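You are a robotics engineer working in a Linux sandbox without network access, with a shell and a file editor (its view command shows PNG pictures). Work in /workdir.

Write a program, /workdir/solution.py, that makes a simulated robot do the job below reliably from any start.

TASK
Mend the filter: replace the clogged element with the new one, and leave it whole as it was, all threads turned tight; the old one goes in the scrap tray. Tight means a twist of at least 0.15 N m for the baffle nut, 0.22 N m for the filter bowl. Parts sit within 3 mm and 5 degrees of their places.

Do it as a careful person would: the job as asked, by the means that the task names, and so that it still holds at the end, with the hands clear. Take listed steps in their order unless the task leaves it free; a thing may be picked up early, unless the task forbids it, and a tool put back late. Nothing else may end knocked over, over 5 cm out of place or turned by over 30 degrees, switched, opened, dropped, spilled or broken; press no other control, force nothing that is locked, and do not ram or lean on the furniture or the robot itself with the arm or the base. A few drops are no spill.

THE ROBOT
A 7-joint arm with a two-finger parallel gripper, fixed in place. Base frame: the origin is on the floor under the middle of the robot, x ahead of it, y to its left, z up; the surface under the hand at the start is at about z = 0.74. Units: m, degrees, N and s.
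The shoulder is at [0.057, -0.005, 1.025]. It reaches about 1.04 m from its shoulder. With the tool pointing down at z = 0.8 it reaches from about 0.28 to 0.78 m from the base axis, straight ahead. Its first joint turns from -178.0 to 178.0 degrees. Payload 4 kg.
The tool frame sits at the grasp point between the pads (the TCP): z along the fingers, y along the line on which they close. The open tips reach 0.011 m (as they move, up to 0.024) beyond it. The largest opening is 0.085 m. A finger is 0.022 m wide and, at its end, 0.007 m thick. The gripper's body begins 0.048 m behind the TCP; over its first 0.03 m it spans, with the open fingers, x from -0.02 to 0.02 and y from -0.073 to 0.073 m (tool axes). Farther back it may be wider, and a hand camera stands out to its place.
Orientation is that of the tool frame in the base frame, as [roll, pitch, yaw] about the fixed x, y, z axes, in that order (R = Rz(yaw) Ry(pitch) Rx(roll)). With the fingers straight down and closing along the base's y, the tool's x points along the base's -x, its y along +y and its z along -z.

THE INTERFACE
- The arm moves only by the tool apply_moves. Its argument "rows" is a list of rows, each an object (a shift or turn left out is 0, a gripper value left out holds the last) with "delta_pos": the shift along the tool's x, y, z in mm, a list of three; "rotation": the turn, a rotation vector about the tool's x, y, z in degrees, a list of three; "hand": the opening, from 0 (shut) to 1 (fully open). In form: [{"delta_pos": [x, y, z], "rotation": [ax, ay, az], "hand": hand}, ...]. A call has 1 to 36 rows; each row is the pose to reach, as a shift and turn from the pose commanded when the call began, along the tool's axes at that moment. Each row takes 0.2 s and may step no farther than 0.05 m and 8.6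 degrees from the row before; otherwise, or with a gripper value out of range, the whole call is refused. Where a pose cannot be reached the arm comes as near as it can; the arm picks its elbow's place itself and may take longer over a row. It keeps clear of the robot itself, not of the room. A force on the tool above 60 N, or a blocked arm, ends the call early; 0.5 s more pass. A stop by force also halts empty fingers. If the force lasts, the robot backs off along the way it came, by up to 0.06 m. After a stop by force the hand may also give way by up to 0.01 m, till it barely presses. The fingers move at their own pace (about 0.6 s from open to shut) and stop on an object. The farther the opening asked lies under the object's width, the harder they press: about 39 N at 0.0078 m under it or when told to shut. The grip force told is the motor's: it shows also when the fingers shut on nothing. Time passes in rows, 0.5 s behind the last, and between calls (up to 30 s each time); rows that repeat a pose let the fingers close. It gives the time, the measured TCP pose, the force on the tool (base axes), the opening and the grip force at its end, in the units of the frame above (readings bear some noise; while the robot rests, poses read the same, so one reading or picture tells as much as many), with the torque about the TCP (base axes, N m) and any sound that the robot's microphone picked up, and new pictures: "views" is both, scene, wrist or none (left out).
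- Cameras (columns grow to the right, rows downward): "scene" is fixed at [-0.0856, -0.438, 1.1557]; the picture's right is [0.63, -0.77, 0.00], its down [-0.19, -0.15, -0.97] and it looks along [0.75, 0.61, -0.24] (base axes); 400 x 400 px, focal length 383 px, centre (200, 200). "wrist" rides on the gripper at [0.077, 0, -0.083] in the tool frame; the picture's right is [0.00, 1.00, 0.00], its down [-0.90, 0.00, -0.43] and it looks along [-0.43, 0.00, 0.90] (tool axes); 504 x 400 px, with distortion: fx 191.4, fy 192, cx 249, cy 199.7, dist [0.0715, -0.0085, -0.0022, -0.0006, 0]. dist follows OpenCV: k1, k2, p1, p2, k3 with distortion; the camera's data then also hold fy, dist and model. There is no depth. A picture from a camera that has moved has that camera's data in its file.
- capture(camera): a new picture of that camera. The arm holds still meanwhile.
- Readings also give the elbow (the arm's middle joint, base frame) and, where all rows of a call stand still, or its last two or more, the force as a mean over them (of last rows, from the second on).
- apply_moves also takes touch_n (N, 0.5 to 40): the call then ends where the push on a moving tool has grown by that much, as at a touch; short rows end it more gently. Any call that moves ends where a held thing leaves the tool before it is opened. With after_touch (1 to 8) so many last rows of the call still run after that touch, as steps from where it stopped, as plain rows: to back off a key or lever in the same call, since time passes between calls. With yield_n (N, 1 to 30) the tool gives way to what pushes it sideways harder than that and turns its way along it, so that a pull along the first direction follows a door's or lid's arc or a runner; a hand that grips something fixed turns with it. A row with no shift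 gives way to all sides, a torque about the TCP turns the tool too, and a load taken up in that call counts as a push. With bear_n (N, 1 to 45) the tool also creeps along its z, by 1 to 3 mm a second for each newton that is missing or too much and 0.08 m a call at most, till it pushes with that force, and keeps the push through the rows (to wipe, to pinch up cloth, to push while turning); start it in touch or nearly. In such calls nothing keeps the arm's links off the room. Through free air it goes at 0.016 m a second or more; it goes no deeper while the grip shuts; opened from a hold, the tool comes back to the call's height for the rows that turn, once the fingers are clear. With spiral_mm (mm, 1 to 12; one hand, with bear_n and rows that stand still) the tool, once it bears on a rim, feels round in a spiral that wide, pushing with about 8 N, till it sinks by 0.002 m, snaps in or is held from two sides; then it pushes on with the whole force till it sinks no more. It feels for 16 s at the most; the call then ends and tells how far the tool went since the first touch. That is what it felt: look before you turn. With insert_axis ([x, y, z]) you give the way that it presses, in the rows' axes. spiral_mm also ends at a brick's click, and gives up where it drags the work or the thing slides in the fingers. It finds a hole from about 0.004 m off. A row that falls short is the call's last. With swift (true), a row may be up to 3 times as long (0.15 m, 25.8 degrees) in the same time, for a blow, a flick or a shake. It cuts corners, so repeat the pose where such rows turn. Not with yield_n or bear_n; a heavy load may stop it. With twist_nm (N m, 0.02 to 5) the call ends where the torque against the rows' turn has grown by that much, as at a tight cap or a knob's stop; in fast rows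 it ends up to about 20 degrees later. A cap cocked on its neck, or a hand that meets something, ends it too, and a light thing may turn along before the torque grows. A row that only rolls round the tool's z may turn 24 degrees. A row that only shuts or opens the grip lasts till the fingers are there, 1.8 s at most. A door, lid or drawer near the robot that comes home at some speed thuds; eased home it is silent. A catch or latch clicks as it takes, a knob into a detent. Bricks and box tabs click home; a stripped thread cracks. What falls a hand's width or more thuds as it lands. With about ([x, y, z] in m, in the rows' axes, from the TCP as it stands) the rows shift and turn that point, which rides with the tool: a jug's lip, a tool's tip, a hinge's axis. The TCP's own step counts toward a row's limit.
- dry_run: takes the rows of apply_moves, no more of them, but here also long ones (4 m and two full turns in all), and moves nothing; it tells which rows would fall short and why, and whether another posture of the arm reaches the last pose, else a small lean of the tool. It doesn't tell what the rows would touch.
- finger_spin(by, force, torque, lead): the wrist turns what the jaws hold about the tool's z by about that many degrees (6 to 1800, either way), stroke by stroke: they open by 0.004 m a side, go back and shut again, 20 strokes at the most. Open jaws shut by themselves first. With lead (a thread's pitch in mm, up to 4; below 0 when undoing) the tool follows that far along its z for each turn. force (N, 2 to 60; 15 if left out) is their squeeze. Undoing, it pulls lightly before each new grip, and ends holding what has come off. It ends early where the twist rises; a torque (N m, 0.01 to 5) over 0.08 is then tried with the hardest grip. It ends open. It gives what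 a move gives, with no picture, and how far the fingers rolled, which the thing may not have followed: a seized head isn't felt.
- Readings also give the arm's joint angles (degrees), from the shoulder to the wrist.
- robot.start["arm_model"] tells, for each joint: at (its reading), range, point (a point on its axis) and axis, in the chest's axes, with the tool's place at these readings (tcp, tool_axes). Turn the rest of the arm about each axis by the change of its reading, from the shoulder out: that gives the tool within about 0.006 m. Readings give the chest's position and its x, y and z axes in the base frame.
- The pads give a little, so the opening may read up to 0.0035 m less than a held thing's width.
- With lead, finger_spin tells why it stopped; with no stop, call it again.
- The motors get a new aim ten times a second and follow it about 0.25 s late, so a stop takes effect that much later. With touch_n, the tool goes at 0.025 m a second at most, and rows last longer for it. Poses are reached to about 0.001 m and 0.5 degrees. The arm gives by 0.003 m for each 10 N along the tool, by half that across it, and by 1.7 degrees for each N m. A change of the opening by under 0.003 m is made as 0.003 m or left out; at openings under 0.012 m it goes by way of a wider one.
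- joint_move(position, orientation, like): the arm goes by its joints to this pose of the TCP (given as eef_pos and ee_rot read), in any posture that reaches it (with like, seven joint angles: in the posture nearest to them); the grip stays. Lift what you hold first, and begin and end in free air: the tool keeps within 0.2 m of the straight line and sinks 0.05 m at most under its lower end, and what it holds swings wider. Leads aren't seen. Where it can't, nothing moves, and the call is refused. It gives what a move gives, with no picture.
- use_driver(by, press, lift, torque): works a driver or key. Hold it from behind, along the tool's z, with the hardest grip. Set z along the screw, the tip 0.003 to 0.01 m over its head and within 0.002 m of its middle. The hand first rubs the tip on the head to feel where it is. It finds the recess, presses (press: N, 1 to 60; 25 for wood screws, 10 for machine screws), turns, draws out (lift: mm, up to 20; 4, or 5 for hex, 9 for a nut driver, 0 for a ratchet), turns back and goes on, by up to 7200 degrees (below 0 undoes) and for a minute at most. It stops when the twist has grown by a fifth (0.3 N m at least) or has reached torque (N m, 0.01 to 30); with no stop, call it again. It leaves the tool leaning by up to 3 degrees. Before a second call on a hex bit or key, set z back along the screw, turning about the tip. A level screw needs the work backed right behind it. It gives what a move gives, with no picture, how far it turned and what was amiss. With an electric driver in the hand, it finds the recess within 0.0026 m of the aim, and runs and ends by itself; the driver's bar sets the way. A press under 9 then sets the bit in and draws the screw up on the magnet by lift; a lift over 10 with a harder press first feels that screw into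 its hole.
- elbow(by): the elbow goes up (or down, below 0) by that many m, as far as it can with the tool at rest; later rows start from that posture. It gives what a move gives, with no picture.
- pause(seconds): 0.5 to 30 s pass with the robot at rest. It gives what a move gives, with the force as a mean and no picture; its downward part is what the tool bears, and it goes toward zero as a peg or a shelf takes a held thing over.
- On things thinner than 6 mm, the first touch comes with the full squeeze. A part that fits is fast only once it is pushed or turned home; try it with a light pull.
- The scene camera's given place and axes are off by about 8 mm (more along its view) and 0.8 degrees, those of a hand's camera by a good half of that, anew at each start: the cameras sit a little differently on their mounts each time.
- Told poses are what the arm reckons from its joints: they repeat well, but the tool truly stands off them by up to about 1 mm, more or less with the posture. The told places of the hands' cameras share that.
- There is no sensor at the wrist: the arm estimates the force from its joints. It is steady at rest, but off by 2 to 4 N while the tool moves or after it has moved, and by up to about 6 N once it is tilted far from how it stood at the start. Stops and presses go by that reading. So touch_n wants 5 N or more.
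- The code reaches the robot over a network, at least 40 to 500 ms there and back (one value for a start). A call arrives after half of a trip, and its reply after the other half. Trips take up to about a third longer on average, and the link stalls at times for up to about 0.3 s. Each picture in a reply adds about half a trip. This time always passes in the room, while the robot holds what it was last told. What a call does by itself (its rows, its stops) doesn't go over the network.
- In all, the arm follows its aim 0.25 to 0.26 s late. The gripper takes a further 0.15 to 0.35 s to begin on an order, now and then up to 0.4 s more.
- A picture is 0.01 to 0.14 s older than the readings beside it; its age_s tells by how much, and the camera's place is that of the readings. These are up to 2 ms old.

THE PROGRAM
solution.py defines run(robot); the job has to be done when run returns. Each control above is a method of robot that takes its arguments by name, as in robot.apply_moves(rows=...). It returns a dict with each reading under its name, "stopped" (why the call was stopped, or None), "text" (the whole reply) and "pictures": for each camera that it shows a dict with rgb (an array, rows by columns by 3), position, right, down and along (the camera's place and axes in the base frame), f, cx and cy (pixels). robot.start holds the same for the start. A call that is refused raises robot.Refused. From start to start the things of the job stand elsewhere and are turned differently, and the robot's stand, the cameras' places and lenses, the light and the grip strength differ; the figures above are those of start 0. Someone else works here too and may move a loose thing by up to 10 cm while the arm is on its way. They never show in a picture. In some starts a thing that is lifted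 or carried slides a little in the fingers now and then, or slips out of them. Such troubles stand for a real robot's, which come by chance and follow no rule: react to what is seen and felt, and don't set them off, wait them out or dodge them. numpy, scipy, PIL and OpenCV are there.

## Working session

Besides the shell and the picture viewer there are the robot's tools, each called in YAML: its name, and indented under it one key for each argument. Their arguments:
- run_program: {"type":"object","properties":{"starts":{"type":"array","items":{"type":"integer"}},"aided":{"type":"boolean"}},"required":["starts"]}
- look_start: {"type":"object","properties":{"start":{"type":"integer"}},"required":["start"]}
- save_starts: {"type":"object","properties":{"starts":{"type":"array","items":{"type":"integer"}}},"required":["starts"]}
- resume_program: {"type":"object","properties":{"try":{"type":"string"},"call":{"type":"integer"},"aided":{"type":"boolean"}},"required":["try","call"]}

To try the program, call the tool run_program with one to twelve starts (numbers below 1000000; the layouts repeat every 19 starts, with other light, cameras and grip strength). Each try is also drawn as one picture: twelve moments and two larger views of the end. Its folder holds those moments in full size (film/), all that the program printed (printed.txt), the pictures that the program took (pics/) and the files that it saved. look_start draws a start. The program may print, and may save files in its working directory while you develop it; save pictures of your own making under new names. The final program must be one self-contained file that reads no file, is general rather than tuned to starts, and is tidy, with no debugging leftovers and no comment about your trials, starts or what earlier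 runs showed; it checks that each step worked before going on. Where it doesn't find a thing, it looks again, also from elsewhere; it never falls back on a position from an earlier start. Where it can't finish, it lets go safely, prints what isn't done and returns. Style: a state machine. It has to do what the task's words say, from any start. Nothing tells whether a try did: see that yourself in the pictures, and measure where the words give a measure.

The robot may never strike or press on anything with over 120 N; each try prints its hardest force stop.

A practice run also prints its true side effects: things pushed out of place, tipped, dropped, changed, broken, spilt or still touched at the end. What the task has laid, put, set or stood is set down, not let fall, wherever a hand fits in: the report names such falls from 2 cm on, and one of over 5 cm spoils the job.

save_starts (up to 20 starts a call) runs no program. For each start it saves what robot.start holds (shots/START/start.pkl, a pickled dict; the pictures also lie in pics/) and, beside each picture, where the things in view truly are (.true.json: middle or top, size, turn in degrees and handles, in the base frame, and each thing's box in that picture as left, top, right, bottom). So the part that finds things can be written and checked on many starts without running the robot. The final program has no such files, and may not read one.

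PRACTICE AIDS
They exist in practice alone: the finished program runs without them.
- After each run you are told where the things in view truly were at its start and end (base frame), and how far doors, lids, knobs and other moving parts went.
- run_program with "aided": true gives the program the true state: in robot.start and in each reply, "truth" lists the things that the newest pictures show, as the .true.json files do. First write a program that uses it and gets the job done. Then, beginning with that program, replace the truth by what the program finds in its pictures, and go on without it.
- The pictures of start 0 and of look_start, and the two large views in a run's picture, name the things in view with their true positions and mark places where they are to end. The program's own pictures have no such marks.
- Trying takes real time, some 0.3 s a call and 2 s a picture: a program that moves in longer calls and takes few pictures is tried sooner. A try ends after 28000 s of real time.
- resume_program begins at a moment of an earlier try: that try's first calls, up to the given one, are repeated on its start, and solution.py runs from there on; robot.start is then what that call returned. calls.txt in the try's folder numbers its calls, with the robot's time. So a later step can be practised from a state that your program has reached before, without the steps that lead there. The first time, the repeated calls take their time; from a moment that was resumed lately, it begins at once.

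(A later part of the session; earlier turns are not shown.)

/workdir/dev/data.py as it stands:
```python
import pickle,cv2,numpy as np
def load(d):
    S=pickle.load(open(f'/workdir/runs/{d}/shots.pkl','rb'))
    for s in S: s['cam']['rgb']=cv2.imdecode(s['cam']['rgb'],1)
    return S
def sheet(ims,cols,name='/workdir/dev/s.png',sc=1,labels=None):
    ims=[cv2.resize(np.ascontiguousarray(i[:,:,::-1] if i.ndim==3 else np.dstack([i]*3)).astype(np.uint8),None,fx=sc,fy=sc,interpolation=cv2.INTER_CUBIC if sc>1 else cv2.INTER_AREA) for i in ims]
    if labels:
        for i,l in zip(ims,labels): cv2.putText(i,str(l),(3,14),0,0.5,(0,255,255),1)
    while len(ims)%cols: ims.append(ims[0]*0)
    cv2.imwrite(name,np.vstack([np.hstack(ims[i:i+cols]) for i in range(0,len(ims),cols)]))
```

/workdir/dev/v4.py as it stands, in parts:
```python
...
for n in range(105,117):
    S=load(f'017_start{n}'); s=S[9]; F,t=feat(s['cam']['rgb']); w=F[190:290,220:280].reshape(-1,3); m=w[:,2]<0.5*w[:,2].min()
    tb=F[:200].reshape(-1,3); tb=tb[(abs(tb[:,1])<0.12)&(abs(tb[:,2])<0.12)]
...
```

View /workdir/dev/s.png

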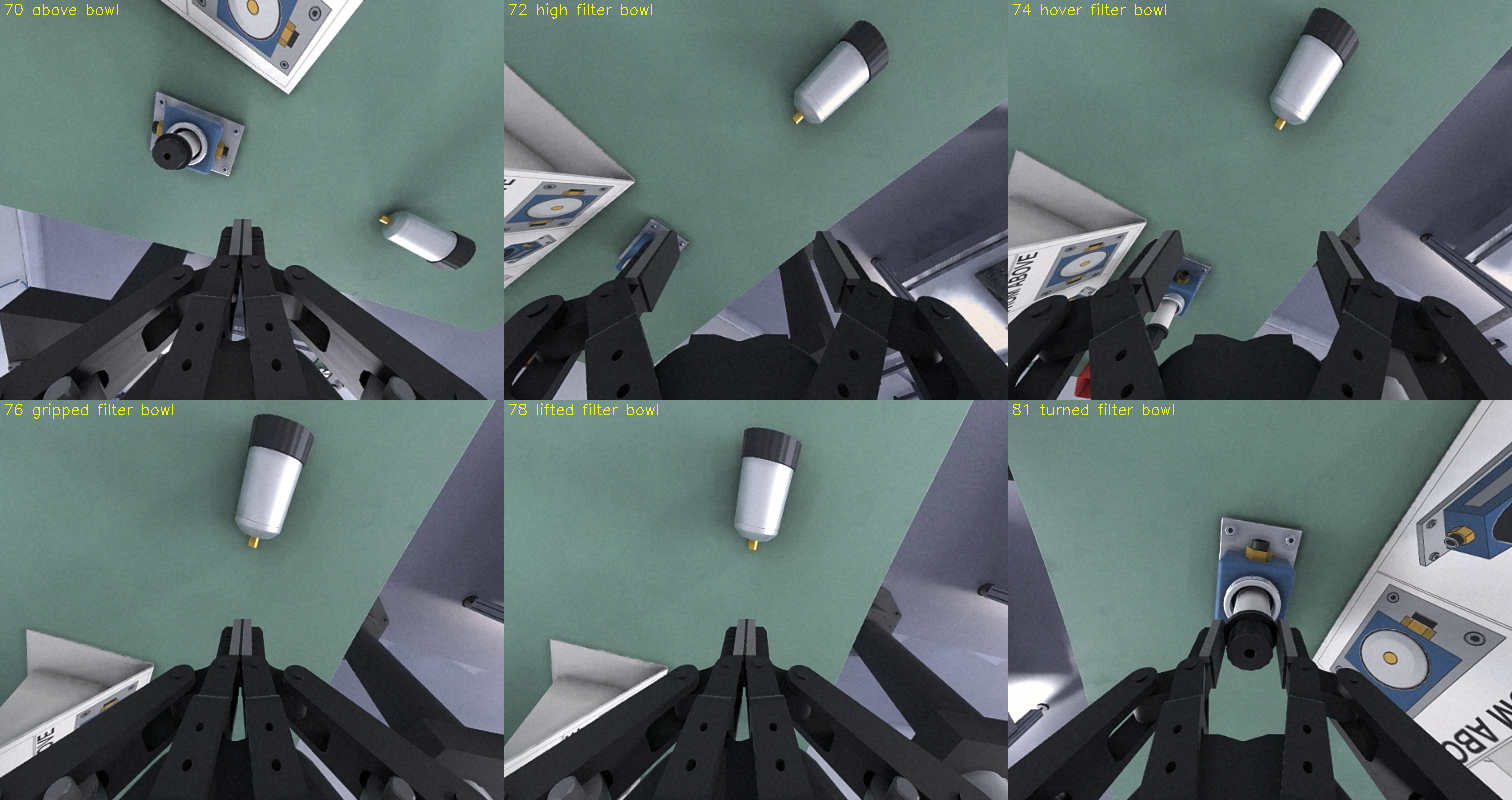

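```bash
mkdir -p /workdir/src && cd /workdir/src && cat > a_head.py <<'E'
"""Replaces the clogged element of an air filter, guided by the wrist camera and by touch.

The job is a state machine (see Job). Every state first finds out where its part is, so after
a slip or any other trouble the same state is simply entered again.
"""
from dataclasses import dataclass

import cv2
import numpy as np
from scipy import ndimage
from scipy.optimize import least_squares
from scipy.spatial.transform import Rotation as Rot

TABLE = 0.74
FILTER_HEAD = TABLE + 0.052
TRAY_FLOOR = TABLE + 0.004
UP = np.array([0.0, 0.0, 1.0])


class Trouble(Exception):
    """A step did not work out."""


def wrap(angle):
    return (angle + 180.0) % 360.0 - 180.0


def level(azimuth):
    """The level unit vector at this azimuth."""
    return np.array([np.cos(np.radians(azimuth)), np.sin(np.radians(azimuth)), 0.0])


def apart(first, second):
    """The distance between places as seen from above."""
    return np.linalg.norm(np.asarray(first)[..., :2] - np.asarray(second)[..., :2], axis=-1)


E
cat > b_things.py <<'E'
# ---------------------------------------------------------------------------------------------
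# The things. A place is a thing's middle and its turn as a rotation vector.

def turned(height, *profile):
    """Points on a round body, from (height above its foot, radius) pairs."""
    return np.array([level(azimuth) * radius + UP * (above - height / 2)
                     for above, radius in profile for azimuth in range(0, 360, 18)])


def boxed(height, *profile):
    """Points on a box with rounded corners, from (height, half width, half length) triples."""
    return np.array([np.sign(level(azimuth)) * [width - 0.008, length - 0.008, 0.0]
                     + 0.008 * level(azimuth) + UP * (above - height / 2)
                     for above, width, length in profile for azimuth in range(15, 360, 30)])


@dataclass(eq=False)
class Thing:
    name: str
    height: float
    outlines: list          # (colour, points) of each convex patch; the first is searched for
    rests: tuple = (0.0,)   # tilts at which it can lie still
    width: float = 0.0      # where it is gripped
    tips: float = 0.0       # height of the fingertips above its foot in an upright grip
    seat: float = 0.0       # height of its middle when it is home on the filter
    lead: float = 0.0       # of its thread, per turn
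    two_ended: bool = False

    def __post_init__(self):
        self.points = np.vstack([points for _, points in self.outlines])
        self.radius = np.linalg.norm(self.points[:, :2], axis=1).max()

    def at(self, place):
        return Rot.from_rotvec(place[3:]).apply(self.points) + place[:3]

    def resting(self, xy, floor, tilt=0.0, azimuth=0.0):
        """Its place on a floor, with its top tilted toward the azimuth."""
        turn = Rot.from_euler("yz", [tilt, azimuth], degrees=True)
        return np.r_[xy[:2], floor - turn.apply(self.points)[:, 2].min(), turn.as_rotvec()]


def element(name, colour):
    return Thing(name, 0.05, [(colour, turned(0.05, (0.0, 0.0145), (0.05, 0.0145)))],
                 rests=(0.0, 90.0), width=0.029, tips=0.026, seat=FILTER_HEAD + 0.025,
                 two_ended=True)


BOWL = Thing("filter bowl", 0.107,
             [("brass", turned(0.107, (0.094, 0.0055), (0.107, 0.0055))),
              ("black", turned(0.107, (0.0, 0.029), (0.022, 0.029))),
              ("pale", turned(0.107, (0.083, 0.027), (0.094, 0.018))),
              ("solid", turned(0.107, (0.0, 0.029), (0.083, 0.027), (0.094, 0.018)))],
             rests=(0.0, 92.0), width=0.054, tips=0.049, seat=FILTER_HEAD + 0.0535, lead=0.002)
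NUT = Thing("baffle nut", 0.02,
            [("black", turned(0.02, (0.0, 0.018), (0.004, 0.018), (0.02, 0.0135)))],
            rests=(0.0, 106.0, 180.0), width=0.0275, tips=0.0055, seat=FILTER_HEAD + 0.06,
            lead=0.001)
OLD = element("clogged element", "brown")
NEW = element("new element", "pale")
TRAY = Thing("scrap tray", 0.035, [("red", boxed(0.035, (0.0, 0.047, 0.062), (0.035, 0.05, 0.065)))])


def axis_of(place):
    return Rot.from_rotvec(place[3:]).apply(UP)


def tilt_of(place):
    return np.degrees(np.arccos(np.clip(axis_of(place)[2], -1.0, 1.0)))


E
cat > c_vision.py <<'E'
# ---------------------------------------------------------------------------------------------
# Seeing: colours are taken relative to the table's, and things are fitted by their outlines.

FINGER_ROW = 235
COARSE, FINE = 3.0, 1.3
COMPASS = np.array([level(azimuth)[:2] for azimuth in range(0, 360, 15)])


def ramp(value, none, full):
    return np.clip((value - none) / (full - none), 0.0, 1.0)


def colour_maps(rgb):
    """How well each pixel fits each colour, from 0 to 1."""
    picture = cv2.GaussianBlur(rgb.astype(np.float32), (0, 0), 0.6) + 4.0
    red, green, blue = np.moveaxis(picture, 2, 0)
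    cloth = (green > 1.1 * red) & (green > 0.9 * blue) & (green > 50.0)
    if cloth.mean() < 0.01:
        raise Trouble("the table is not in view")
    red, light, blue = np.moveaxis(picture / np.median(picture[cloth], axis=0), 2, 0)
    warm, cold = np.log(red / light), np.log(blue / light)
    table = ramp(abs(warm), 0.16, 0.06) * ramp(abs(cold), 0.2, 0.1) * ramp(light, 0.25, 0.35)
    grey = ramp(warm, 0.05, 0.16) * ramp(warm, 0.42, 0.32)
    return {"table": table,
            "solid": 1.0 - table,
            "pale": grey * ramp(light, 0.5, 0.75) * ramp(cold, 0.27, 0.19) * ramp(cold, -0.2, -0.1),
            "black": np.maximum(grey * ramp(light, 0.66, 0.48),
                                ramp(light, 0.36, 0.24) * ramp(warm, 0.5, 0.35)),
            "brown": (ramp(warm, 0.2, 0.38) * ramp(warm, 0.95, 0.65) * ramp(cold, 0.02, -0.08)
                      * ramp(cold, -0.45, -0.3)),
            "brass": ramp(cold, -0.1, -0.4) * ramp(warm, 0.05, 0.18) * ramp(light, 0.35, 0.55),
            "red": ramp(warm, 0.45, 0.95)}


class View:
    """A wrist picture. The mount, shared by all views, corrects the camera's told place."""

    def __init__(self, reply, mount):
        self.camera = reply["pictures"]["wrist"]
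        self.tool = Rot.from_euler("xyz", reply["ee_rot"], degrees=True)
        self.focal = np.array([self.camera["f"], self.camera["fy"]])
        self.centre = np.array([self.camera["cx"], self.camera["cy"]])
        self.colours = colour_maps(self.camera["rgb"])
        self.blurred = {}
        self.remount(mount)

    def remount(self, mount):
        camera = self.camera
        self.eye = camera["position"] + self.tool.apply(mount[:3])
        self.axes = Rot.from_rotvec(self.tool.apply(mount[3:])).apply(
            [camera["right"], camera["down"], camera["along"]])
        return self

    def distort(self, flat):
        k1, k2, p1, p2, k3 = self.camera["dist"]
        x, y = flat[..., 0], flat[..., 1]
        r2 = np.minimum(x * x + y * y, 4.0)
        gain = 1.0 + r2 * (k1 + r2 * (k2 + r2 * k3))
        return np.stack([x * gain + 2 * p1 * x * y + p2 * (r2 + 2 * x * x),
                         y * gain + 2 * p2 * x * y + p1 * (r2 + 2 * y * y)], axis=-1)

    def project(self, points):
        seen = (np.asarray(points) - self.eye) @ self.axes.T
        flat = seen[..., :2] / np.maximum(seen[..., 2:], 1e-3)
        return self.distort(flat) * self.focal + self.centre

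    def at_height(self, pixels, height):
        """Where the pixels' rays come down to this height."""
        bent = (pixels - self.centre) / self.focal
        flat = bent.copy()
        for _ in range(12):
            flat += 0.85 * (bent - self.distort(flat))
        rays = np.c_[flat, np.ones(len(flat))] @ self.axes
        return self.eye + rays * ((height - self.eye[2]) / np.minimum(rays[:, 2:], -0.01))

    def sample(self, colour, pixels, blur):
        if (colour, blur) not in self.blurred:
            self.blurred[colour, blur] = cv2.GaussianBlur(
                self.colours[colour].astype(np.float32), (0, 0), blur)
        where = np.clip(pixels, -9.0, 9999.0).reshape(len(pixels), -1, 2).astype(np.float32)
        values = cv2.remap(self.blurred[colour, blur], where, None, cv2.INTER_LINEAR,
                           borderMode=cv2.BORDER_REPLICATE)
        return values.reshape(pixels.shape[:-1])

    def shows(self, points):
        """Whether the points lie in the part of the picture that the fingers never cover."""
        pixels = self.project(points)
        return np.all((pixels > 2) & (pixels < [self.camera["rgb"].shape[1] - 3, FINGER_ROW]), axis=-1)

    def match(self, thing, places, blur):
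        """For each place, the share of the thing's outlines along which its colours end."""
        turns = Rot.from_rotvec(places[:, 3:]).as_matrix().transpose(0, 2, 1)
        total = 0.0
        for colour, points in thing.outlines:
            pixels = self.project(points @ turns + places[:, None, :3])
            corners = np.take_along_axis(pixels, (pixels @ COMPASS.T).argmax(axis=1)[..., None], 1)
            edges = np.roll(corners, -1, axis=1) - corners
            lengths = np.linalg.norm(edges, axis=2) + 1e-6
            outward = (blur * edges[..., ::-1] * [1, -1] / lengths[..., None])[:, :, None]
            spots = corners[:, :, None] + edges[:, :, None] * np.array([[0.17], [0.5], [0.83]])
            fall = (self.sample(colour, spots - outward, blur)
                    - self.sample(colour, spots + outward, blur)).mean(axis=2)
            total += (fall * lengths).sum(axis=1) / lengths.sum(axis=1)
        return total / (0.68 * len(thing.outlines))

    def guesses(self, thing, floor, tilt):
        """Places at which the thing would explain some patch of its first colour."""
        colour, points = thing.outlines[0]
        patches = cv2.blur(self.colours[colour], (3, 3))[:FINGER_ROW] > 0.6
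        depth = cv2.distanceTransform(patches.astype(np.uint8), cv2.DIST_L2, 3)
        rows, columns = np.nonzero(patches & (depth >= ndimage.maximum_filter(depth, 5)))
        _, spaced = np.unique(rows // 4 * 1000 + columns // 4, return_index=True)
        pixels = np.c_[columns, rows][spaced].astype(float)
        places = []
        for azimuth in range(0, 360, 20 if tilt % 180 or thing is TRAY else 360):
            place = thing.resting([0.0, 0.0], floor, tilt, azimuth)
            patch = Rot.from_rotvec(place[3:]).apply(points.mean(axis=0))
            middles = self.at_height(pixels, place[2] + patch[2]) - patch
            places.append(np.c_[middles, np.tile(place[3:], (len(pixels), 1))])
        return np.vstack(places)

    def brass_near(self, point):
        """The middle of the brass patch closest to where the point should show, or None."""
        brass = self.colours["brass"]
        labels, count = ndimage.label(brass > 0.3)
        sizes = np.bincount(labels.ravel())
        kept = [label for label in range(1, count + 1) if sizes[label] > 20]
        middles = [np.array(middle[::-1]) for middle in ndimage.center_of_mass(brass, labels, kept)]
        expected = self.project(point)
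        near = [middle for middle in middles if apart(middle, expected) < 25]
        return min(near, key=lambda middle: apart(middle, expected), default=None)


SLIDING = np.diag([0.006, 0.006, 0.0, 0.0, 0.0, 0.2])
TUMBLING = np.diag([0.006, 0.006, 0.008, 0.25, 0.25, 0.25])


def match(views, thing, places, blur=FINE):
    return np.mean([view.match(thing, np.atleast_2d(places), blur) for view in views], axis=0)


def fit(views, thing, places, freedom, rounds=12):
    """Breeds the places toward the best match; freedom's rows are the ways they may vary."""
    random = np.random.default_rng(0)
    places = np.atleast_2d(places)
    for scale in np.geomspace(1.0, 0.025, rounds):
        best = places[np.argsort(-match(views, thing, places, COARSE if scale > 0.3 else FINE))[:8]]
        parents = np.resize(best, (80, 6))
        steps = scale * random.normal(size=(80, len(freedom))) @ freedom
        turns = Rot.from_rotvec(steps[:, 3:]) * Rot.from_rotvec(parents[:, 3:])
        places = np.vstack([best, np.c_[parents[:, :3] + steps[:, :3], turns.as_rotvec()]])
    scores = match(views, thing, places)
    return scores.max(), places[scores.argmax()]


E
cd ../dev && cat > lib.py <<'E'
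import glob,types,sys,time
from data import *
np.set_printoptions(precision=3,suppress=True,linewidth=200)
exec(''.join(open(f).read() for f in sorted(glob.glob('/workdir/src/[a-y]_*.py'))))
MOUNT={'016_start8':np.r_[np.array([-1.34,4.26,-2.47])/1000,np.radians([0.02,0.03,-0.29])],'016_start4':np.r_[np.array([4.33,0.58,5.44])/1000,np.radians([-0.28,0.09,-0.4])]}
def mkview(s,m): return View({'pictures':{'wrist':s['cam']},'ee_rot':s['rot'],'eef_pos':s['pos']},m)
TN={'filter bowl':BOWL,'baffle nut':NUT,'clogged element':OLD,'element':NEW,'scrap tray':TRAY}
def draw(v,thing,p,sc=3,half=45):
    c=v.project(p[:3]); x0,y0=(c-half).astype(int); M=np.array([[sc,0,-sc*x0],[0,sc,-sc*y0]],float)
    im=cv2.warpAffine(v.camera['rgb'],M,(2*half*sc,2*half*sc),flags=cv2.INTER_CUBIC)
    for col,pts in thing.outlines:
        q=(v.project(Rot.from_rotvec(p[3:]).apply(pts)+p[:3])-[x0,y0])*sc
        cv2.polylines(im,[cv2.convexHull((q*16).astype(np.int32))],True,(255,0,255),1,cv2.LINE_AA,4)
    return im
E
cat > t3.py <<'E'
from lib import *
ims=[];L=[]
for run in MOUNT:
    S=load(run)
    for i,s in enumerate(S):
        tag=s['tag']
        name={'old on':'clogged element','nut on':'baffle nut','new on':'element'}.get(tag,tag.split(' ',1)[-1])
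        if not (tag.endswith(' on') or tag.split()[0] in ('over','hover','high','tight')) or name not in s['truth']: continue
        v=mkview(s,MOUNT[run]); th=TN[name]; t=s['truth'][name]; c=np.array(t['centre'])
        if not v.shows(c): continue
        t0=time.time()
        if t['tilt']>45: g=v.guesses(th,TABLE,th.rests[1])
        else: g=v.guesses(th,c[2]-th.height/2,0)
        sc,p=fit([v],th,g,SLIDING); dt=time.time()-t0
        s2,p2=fit([v],th,np.r_[c,p[3:]],SLIDING)
        print(run[-1],i,tag,len(g),'%.2f'%sc,((p[:3]-c)*1000).round(1),'| %.2f'%s2,v.tool.inv().apply((p2[:3]-c)*1000).round(1),'%.2fs'%dt)
        if run[-1]=='8' or tag.endswith(' on'): ims.append(draw(v,th,p2,half=50)); L.append(f'{i} {tag}')
sheet(ims[:24],6,labels=L)
E
python t3.py
```

```text
8 17 over filter bowl 1 0.59 [-1.5 -0.1  0. ] | 0.59 [ 0.7  1.3 -0. ] 0.05s
8 18 nut on 46 0.81 [ 0.9 -0.1  0. ] | 0.81 [0.9 0.  0. ] 0.02s
8 24 over baffle nut 89 0.81 [-1.7 -0.7  0. ] | 0.81 [1.2 1.5 0. ] 0.02s
8 25 old on 23 0.81 [-0.2 -0.   0. ] | 0.81 [-0.   0.1  0. ] 0.02s
8 31 over clogged element 11 0.84 [-1.7  0.3  0. ] | 0.84 [-0.8  1.5 -0. ] 0.02s
8 32 high element 54 0.77 [-0.9 -0.2  0. ] | 0.76 [-0.2  0.9 -0. ] 0.02s
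8 33 hover element 92 0.87 [0. 0. 0.] | 0.87 [ 0.   0.1 -0. ] 0.02s
8 34 hover element 91 0.86 [ 0.  -0.1  0. ] | 0.86 [-0.1  0.1 -0. ] 0.02s
8 42 new on 154 0.29 [100.  -60.6   0. ] | 0.58 [-2.3 -0.5 -0. ] 0.02s
8 43 high baffle nut 68 0.77 [-1.8 -1.4  0. ] | 0.77 [1.8 1.1 0. ] 0.02s
8 44 hover baffle nut 90 0.80 [-1.8 -0.9  0. ] | 0.80 [1.3 1.4 0. ] 0.02s
8 45 hover baffle nut 95 0.83 [-1.6 -0.9  0. ] | 0.83 [1.4 1.3 0. ] 0.02s
8 51 high baffle nut 94 0.81 [-0.4 -0.3  0. ] | 0.81 [ 0.4  0.5 -0. ] 0.02s
8 52 hover baffle nut 58 0.77 [-0.5 -0.1  0. ] | 0.77 [ 0.2  0.4 -0. ] 0.02s
8 53 hover baffle nut 57 0.79 [-0.6 -0.1  0. ] | 0.79 [ 0.4  0.6 -0. ] 0.02s
8 62 tight baffle nut 63 0.81 [ 0.5 -0.1  0. ] | 0.81 [0.6 0.1 0. ] 0.02s
8 63 high filter bowl 1 0.58 [-1.6 -0.2  0. ] | 0.58 [ 0.7  1.5 -0. ] 0.05s
8 64 hover filter bowl 2 0.59 [-1.3  0.   0. ] | 0.59 [ 0.5  1.2 -0. ] 0.05s
8 65 hover filter bowl 2 0.60 [-1.4 -0.   0. ] | 0.60 [ 0.6  1.3 -0. ] 0.06s
8 72 high filter bowl 126 0.40 [-0.3  1.1  0. ] | 0.40 [-1.  -0.5  0. ] 0.06s
8 73 hover filter bowl 54 0.42 [-1.   1.1  0. ] | 0.42 [-1.4  0.1 -0. ] 0.06s
8 74 hover filter bowl 18 0.41 [-0.6  1.2  0. ] | 0.41 [-1.3 -0.  -0. ] 0.06s
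4 17 over filter bowl 1 0.59 [-0.4  0.6  0. ] | 0.59 [-0.3  0.6  0. ] 0.06s
4 18 nut on 79 0.78 [ 2.5 -0.9  0. ] | 0.78 [2.6 0.5 0. ] 0.02s
4 24 over baffle nut 83 0.82 [ 0.6 -0.4  0. ] | 0.82 [ 0.1 -0.7  0. ] 0.02s
4 25 old on 9 0.78 [ 1.6 -0.4  0. ] | 0.78 [ 1.6  0.1 -0. ] 0.02s
4 31 over clogged element 11 0.85 [-0.5  0.2  0. ] | 0.85 [-0.2  0.5  0. ] 0.02s
4 33 hover element 83 0.90 [2.1 0.4 0. ] | 0.89 [2.1 0.5 0. ] 0.02s
4 34 hover element 92 0.90 [2.1 0.3 0. ] | 0.90 [2.  0.6 0. ] 0.02s
4 42 new on 82 0.19 [ 35.1 -45.2   0. ] | 0.53 [ 0.3  0.3 -0. ] 0.02s
4 43 high baffle nut 55 0.80 [0.2 0.3 0. ] | 0.80 [-0.3 -0.2  0. ] 0.02s
4 44 hover baffle nut 96 0.81 [ 0.3 -0.5  0. ] | 0.81 [ 0.4 -0.5 -0. ] 0.02s
4 45 hover baffle nut 88 0.80 [ 0.4 -0.3  0. ] | 0.80 [ 0.1 -0.5 -0. ] 0.02s
4 54 tight baffle nut 65 0.82 [ 2.4 -0.6  0. ] | 0.82 [2.4 0.3 0. ] 0.02s
4 55 high filter bowl 2 0.61 [-0.3  0.6  0. ] | 0.61 [-0.6  0.5 -0. ] 0.06s
4 56 hover filter bowl 2 0.58 [0.  0.6 0. ] | 0.59 [-0.6  0.3  0. ] 0.07s
4 57 hover filter bowl 2 0.58 [-0.   0.6  0. ] | 0.58 [-0.5  0.3  0. ] 0.05s
4 67 tight filter bowl 8 0.55 [ 1.4 -0.3  0. ] | 0.55 [1.4 0.1 0. ] 0.05s
```

View /workdir/dev/s.png

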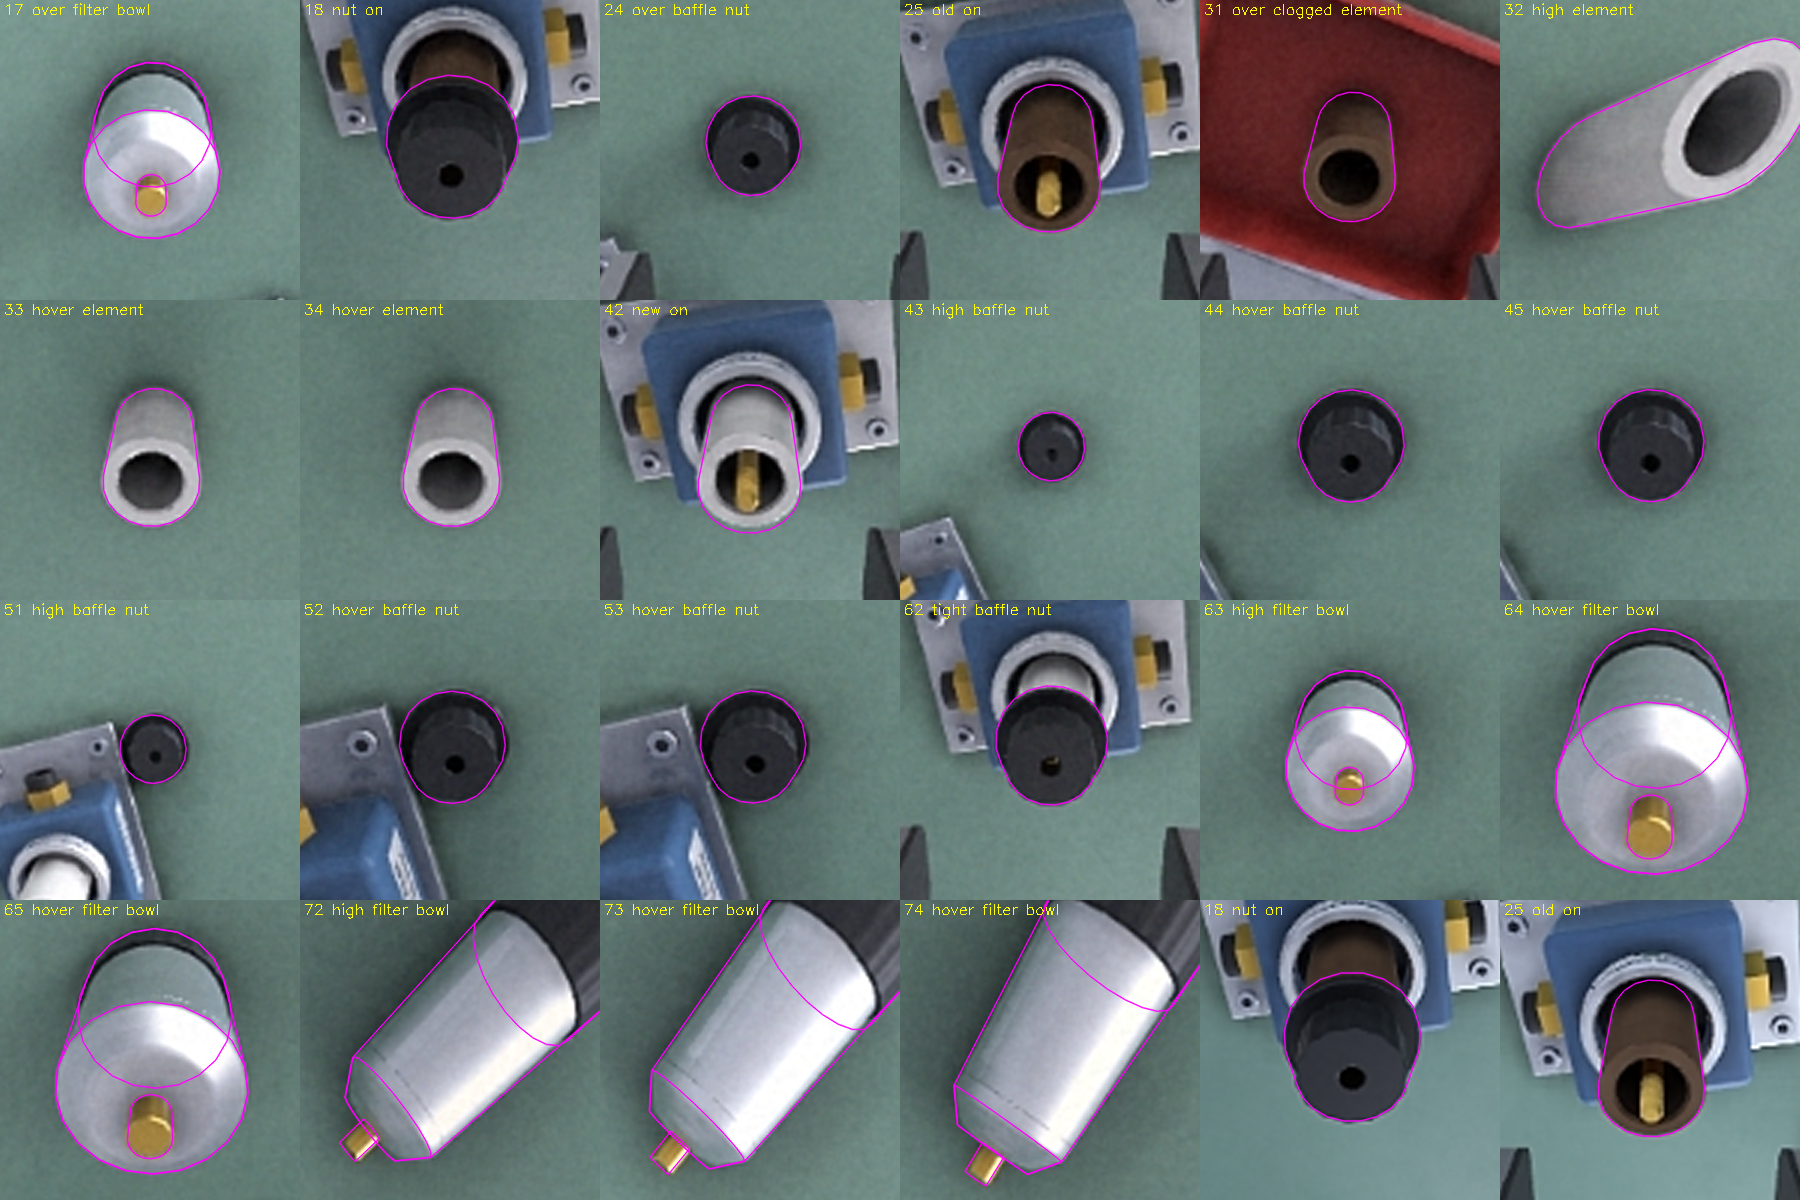

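```bash
cd /workdir/dev && cat > t4.py <<'E'
from lib import *
from scipy.optimize import minimize
data=[]
for run in MOUNT:
    S=load(run)
    for i,s in enumerate(S):
        if 'filter bowl' in s['truth'] and (s['tag'] in('parked filter bowl','around filter bowl','hover filter bowl','over filter bowl') or (run[-1]=='8' and i in(76,78,70))):
            t=s['truth']['filter bowl']; v=mkview(s,MOUNT[run]); c=np.array(t['centre'])
            p=np.r_[c,0,0,0]
            if t['tilt']>45: p=fit([v],BOWL,v.guesses(BOWL,TABLE,92),SLIDING)[1]
            data.append([v,p,t['tilt']>45,i])
def mk(q):
    d0,dr,cr,ch,bh,br,sh,sr,mh,mr=q/1000
    return Thing('b',.107,[("brass", turned(0.107, (d0, dr), (0.107, dr))),("black", turned(0.107, (0.0, cr), (ch, cr))),("pale", turned(0.107, (bh, br),(mh,mr), (sh, sr))),("solid", turned(0.107, (0.0, cr), (bh, br),(mh,mr), (sh, sr)))])
q=np.array([95,5.5,29,22,82,27,95,12,91,20.])
for it in range(3):
    B=mk(q)
    for d in data: d[1]=fit([d[0]],B,d[1],TUMBLING[[0,1,2,5]]*0.3)[1]
    def cost(q):
        B=mk(q); return -np.mean([match([d[0]],B,d[1],1.0)[0]*(2 if d[2] else 1) for d in data])
    q=minimize(cost,q,method='Powell',options=dict(xtol=0.05,maxfev=300)).x; print(q.round(1),cost(q))
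B=mk(q); print([(d[3],round(match([d[0]],B,d[1])[0],2),round(d[1][2],4)) for d in data])
sheet([draw(d[0],B,d[1],sc=3,half=100) for d in data if d[3] in (16,76,70)][:3],3)
E
python t4.py
```

```text
[96.4  5.4 28.6  5.  82.4 27.2 95.1  7.7 91.2 20.1] -0.6590762936766766
[96.7  5.4 28.5  4.8 82.8 27.2 95.5  7.  91.2 20.2] -0.6670716587656422
[96.8  5.4 28.5  4.8 83.  27.1 95.8  6.4 91.3 20.2] -0.6682783037489175
[(16, np.float64(0.63), np.float64(0.7913)), (17, np.float64(0.61), np.float64(0.7918)), (64, np.float64(0.63), np.float64(0.7915)), (65, np.float64(0.63), np.float64(0.7917)), (66, np.float64(0.48), np.float64(0.7916)), (70, np.float64(0.32), np.float64(0.7768)), (73, np.float64(0.48), np.float64(0.7631)), (74, np.float64(0.51), np.float64(0.764)), (75, np.float64(0.53), np.float64(0.7654)), (76, np.float64(0.53), np.float64(0.7654)), (78, np.float64(0.53), np.float64(0.7648)), (16, np.float64(0.48), np.float64(0.7917)), (17, np.float64(0.63), np.float64(0.7903)), (56, np.float64(0.62), np.float64(0.7908)), (57, np.float64(0.62), np.float64(0.7905)), (58, np.float64(0.47), np.float64(0.7919))]
```

View /workdir/dev/s.png

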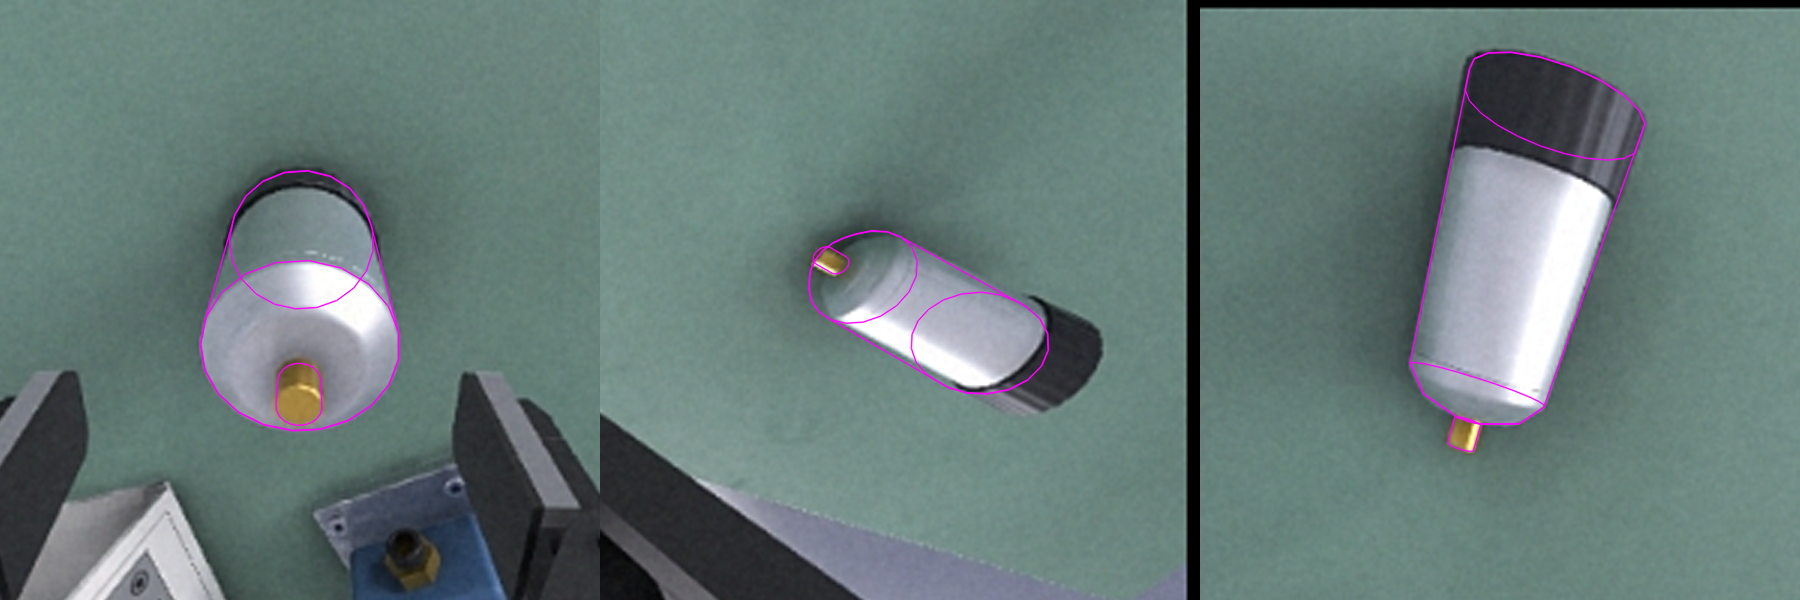

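```bash
cd /workdir/src && python - <<'E'
s=open('b_things.py').read()
a=s.index('BOWL = Thing('); b=s.index('             rests=(0.0, 92.0)')
s=s[:a]+'''DOME = (0.083, 0.027), (0.091, 0.02), (0.096, 0.006)
BOWL = Thing("filter bowl", 0.107,
             [("brass", turned(0.107, (0.097, 0.0055), (0.107, 0.0055))),
              ("black", turned(0.107, (0.0, 0.029), (0.006, 0.029))),
              ("pale", turned(0.107, *DOME)),
              ("pale", turned(0.107, (0.024, 0.027), *DOME)),
              ("solid", turned(0.107, (0.0, 0.029), (0.024, 0.029), *DOME))],
'''+s[b:]
open('b_things.py','w').write(s)
E
cd ../dev && cat > t5.py <<'E'
from lib import *
DRAIN=FILTER_HEAD+0.102
def calib(V,xy):
    P=[(v,v.remount(np.zeros(6)).brass_near([*xy,DRAIN])) for v in V if v.shows(np.r_[xy,DRAIN]) or apart(v.eye,xy)<0.09]
    P=[(v,p) for v,p in P if p is not None]
    def res(x): return np.r_[np.concatenate([v.remount(x[:6]).project([*x[6:],DRAIN])-p for v,p in P])/0.3,x[:3]/0.004,x[3:6]/0.008]
    o=least_squares(res,np.r_[np.zeros(6),xy],x_scale=0.01,loss='soft_l1')
    return o.x,np.abs(o.fun[:-6]*0.3).reshape(-1,2).max(1)
for run in list(MOUNT)+[f'017_start{n}' for n in range(105,117)]:
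    S=load(run); V=[mkview(s,np.zeros(6)) for s in S[1:12]]
    T={}
    for s in S[:12]: T.update({k:v for k,v in s['truth'].items() if 'centre' in v})
    F=np.array(T['filter bowl']['centre'])
    R=[]
    for v in V[:4]:
        g=v.guesses(BOWL,FILTER_HEAD,0)
        R.append(fit([v],BOWL,g,SLIDING) if len(g) else (0,np.zeros(6)))
    x,r=calib(V,F[:2]+0.003)
    print(run,[(round(float(s),2),int(apart(p,F)*1000)) for s,p in R],(x[:3]*1000).round(1),np.degrees(x[3:6]).round(2),((x[6:]-F[:2])*1000).round(1),r.round(1))
    for v in V: v.remount(x[:6])
    if run in MOUNT: print(repr(x[:6].round(5).tolist()))
    for th,n in [(NEW,'element'),(TRAY,'scrap tray')]:
        g=np.vstack([v.guesses(th,TABLE,0) for v in V[:4]]); t0=time.time()
        sc,p=fit(V[:4],th,g,SLIDING)
        print('     ',n,len(g),round(sc,2),np.array([match([v],th,p)[0] for v in V[:4]]).round(2),((p[:2]-T[n]['centre'][:2])*1000).round(1) if n in T else p[:2],round(np.degrees(p[5])-T[n]['yaw'])%180 if n in T and th is TRAY else '','%.2fs'%(time.time()-t0))
S=load('016_start8')
for i in range(70,79):
    s=S[i]; v=mkview(s,MOUNT['016_start8']); g=v.guesses(BOWL,TABLE,92)
    if len(g) and 'filter bowl' in s['truth']: sc,p=fit([v],BOWL,g,SLIDING); print(i,round(sc,2),(p[:3]-s['truth']['filter bowl']['centre'])*1000,axis_of(p))
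E
python t5.py
```

```text
016_start8 [(0.47, 1), (0.53, 3), (0.55, 7), (0.0, 675)] [-1.3  4.4 -3.8] [ 0.16 -0.07 -0.24] [-1.   0.5] [0.5 0.3 0.2 0.3 0.3 0.1 0.2 0.4 0.4 0.1]
[-0.0013, 0.0044, -0.00379, 0.0028, -0.00115, -0.00426]
      element 1193 0.81 [0.8  0.84 0.8  0.8 ] [-1.1 -0.1]  0.15s
      scrap tray 306 0.58 [0.39 0.33 0.86 0.72] [-1.8 -0.3] 0 0.08s
016_start4 [(0.55, 6), (0.48, 4), (0.5, 5), (0.11, 219)] [5.5 0.7 2.7] [-0.06 -0.11 -0.26] [0.7 0.2] [0.2 1.1 0.1 0.1 0.2 0.2 0.2 0.1 0.3 0.2]
[0.00551, 0.00073, 0.00273, -0.0011, -0.00199, -0.00449]
      element 962 0.82 [0.82 0.83 0.8  0.82] [1.7 1.9]  0.08s
      scrap tray 558 0.82 [0.84 0.71 0.82 0.9 ] [0.8 1.2] 0 0.06s
017_start105 [(0.38, 6), (0.51, 8), (0.47, 4), (0.12, 98)] [ 3.4 -1.  -6.7] [0.31 0.18 0.1 ] [-0.8 -0.1] [0.1 0.  0.1 0.1 0.2 0.1 0.5 0.2]
      element 963 0.7 [0.55 0.77 0.72 0.76] [-1.1  0.7]  0.09s
      scrap tray 432 0.77 [0.67 0.74 0.84 0.83] [-1.3 -0.2] 179 0.06s
017_start106 [(0.47, 7), (0.51, 6), (0.5, 3), (0.14, 121)] [-4.  3.  2.] [-0.19 -0.1  -0.16] [-0.3 -0.8] [0.1 0.1 0.1 0.3 0.2 0.  0.  0.1 0.2]
      element 693 0.81 [0.84 0.83 0.79 0.78] [-0.7 -0.6]  0.07s
      scrap tray 432 0.81 [0.82 0.69 0.86 0.86] [-0.7 -2. ] 0 0.06s
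017_start107 [(0.5, 5), (0.51, 7), (0.5, 11), (0.15, 442)] [-1.  -3.8  1. ] [0.18 0.48 0.27] [-0.2 -0.8] [0.1 0.1 0.  0.7 0.3 0.2 0.3 0.4 0.4]
      element 1009 0.81 [0.81 0.81 0.82 0.79] [-1.2 -2.7]  0.09s
      scrap tray 378 0.83 [0.81 0.8  0.85 0.86] [-0.5 -1.9] 179 0.06s
017_start108 [(0.48, 1), (0.45, 1), (0.48, 7), (0.0, 684)] [-0.9 -0.4  2.9] [0.27 0.26 0.12] [-0.3 -0.5] [0.2 0.4 0.1 0.3 0.3 0.1 0.5 0.4 0.4]
      element 534 0.58 [0.57 0.59 0.59 0.58] [-1.9 -1. ]  0.07s
      scrap tray 234 0.8 [0.78 0.83 0.79 0.81] [-0.  -0.2] 0 0.05s
017_start109 [(0.51, 2), (0.55, 3), (0.5, 6), (0.14, 104)] [ 1.6 -4.8  3.6] [-0.19 -0.26 -0.12] [ 0.3 -1.2] [0.3 0.4 0.1 0.1 0.2 0.4 0.1 0.3 0.9]
      element 715 0.77 [0.72 0.78 0.8  0.76] [ 1.1 -0.4]  0.08s
      scrap tray 342 0.85 [0.9  0.79 0.87 0.84] [ 1.6 -0.5] 0 0.06s
017_start110 [(0.46, 8), (0.42, 7), (0.47, 4), (0.0, 625)] [0.7 3.8 5.2] [-0.24  0.26 -0.09] [0.5 0.2] [0.1 0.2 0.1 0.2 0.3 0.1 0.5 0.4 0.2]
      element 678 0.77 [0.82 0.8  0.69 0.76] [1.1 0.3]  0.08s
      scrap tray 234 0.78 [0.77 0.79 0.81 0.77] [2.  0.3] 0 0.06s
017_start111 [(0.51, 4), (0.46, 1), (0.44, 6), (0.0, 696)] [-1.1 -0.4 -3.6] [ 0.17 -0.12 -0.12] [-0.5  0.7] [0.1 0.3 0.2 0.2 0.1 0.2 0.1 0.1]
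      element 752 0.8 [0.75 0.88 0.81 0.77] [0.3 1.1]  0.08s
      scrap tray 288 0.68 [0.73 0.86 0.63 0.5 ] [-0.2  0.6] 179 0.06s
017_start112 [(0.47, 2), (0.49, 1), (0.52, 1), (0.0, 675)] [-2.7 -0.9  3.1] [-0.29  0.37 -0.12] [-0.7  0.6] [0.1 0.3 0.  0.4 0.  0.4 0.1 0.1 0.1]
      element 746 0.78 [0.84 0.67 0.79 0.82] [-0.9  1.1]  0.08s
      scrap tray 234 0.8 [0.75 0.78 0.85 0.81] [-0.5  0.6] 179 0.05s
017_start113 [(0.43, 4), (0.47, 5), (0.51, 4), (0.0, 724)] [-3.1 -1.9  3.8] [-0.22 -0.21 -0.22] [ 0.9 -0.5] [0.1 0.4 0.  0.2 0.4 0.4 0.4 0.1 0.1]
      element 525 0.82 [0.81 0.85 0.82 0.82] [ 1.2 -0.3]  0.07s
      scrap tray 324 0.65 [0.68 0.63 0.61 0.68] [ 0.5 -1.4] 0 0.06s
017_start114 [(0.48, 3), (0.48, 2), (0.56, 2), (0.0, 635)] [ 0.9 -2.2  0.4] [ 0.05 -0.01  0.18] [-0.   0.6] [0.2 0.1 0.1 0.2 0.1 0.2 0.  0.1 0.1]
      element 799 0.71 [0.58 0.63 0.83 0.8 ] [-0.9  1.8]  0.09s
      scrap tray 378 0.81 [0.74 0.79 0.86 0.83] [0.8 1. ] 1 0.07s
017_start115 [(0.45, 6), (0.46, 6), (0.5, 8), (0.09, 250)] [2.5 2.7 1.3] [-0.69 -0.26  0.21] [0.  0.8] [0.1 0.2 0.1 0.1 0.2 0.2 0.1 0.1 0.1]
      element 579 0.67 [0.54 0.72 0.73 0.68] [ 1.2 -0.1]  0.10s
      scrap tray 306 0.82 [0.8  0.81 0.83 0.82] [0.9 1.1] 0 0.08s
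017_start116 [(0.5, 1), (0.5, 2), (0.15, 104), (0.15, 108)] [ 1.   2.4 -0.6] [ 0.13 -0.23 -0.01] [0.  0.8] [0.2 0.  0.3 0.1 0.1 0.2 0.2 0.2]
      element 558 0.76 [0.78 0.75 0.79 0.71] [-1.3  1.9]  0.10s
      scrap tray 288 0.85 [0.84 0.85 0.85 0.87] [0.4 1.7] 1 0.08s
70 0.31 [-2.662 11.354 -5.987] [ 0.173  0.984 -0.035]
71 0.18 [  2.394 485.397   0.013] [ 0.363 -0.931 -0.035]
72 0.39 [-0.859  0.402  0.013] [ 0.071  0.997 -0.035]
73 0.41 [-1.442  0.53   0.013] [ 0.072  0.997 -0.035]
74 0.44 [-0.898  0.608  0.013] [ 0.064  0.997 -0.035]
75 0.49 [-1.621  1.023  0.013] [ 0.05   0.998 -0.035]
76 0.48 [-1.629  1.01   0.013] [ 0.052  0.998 -0.035]
77 0.49 [-1.768  0.951  0.013] [ 0.054  0.998 -0.035]
78 0.49 [-1.501  0.786  0.013] [ 0.047  0.998 -0.035]
```

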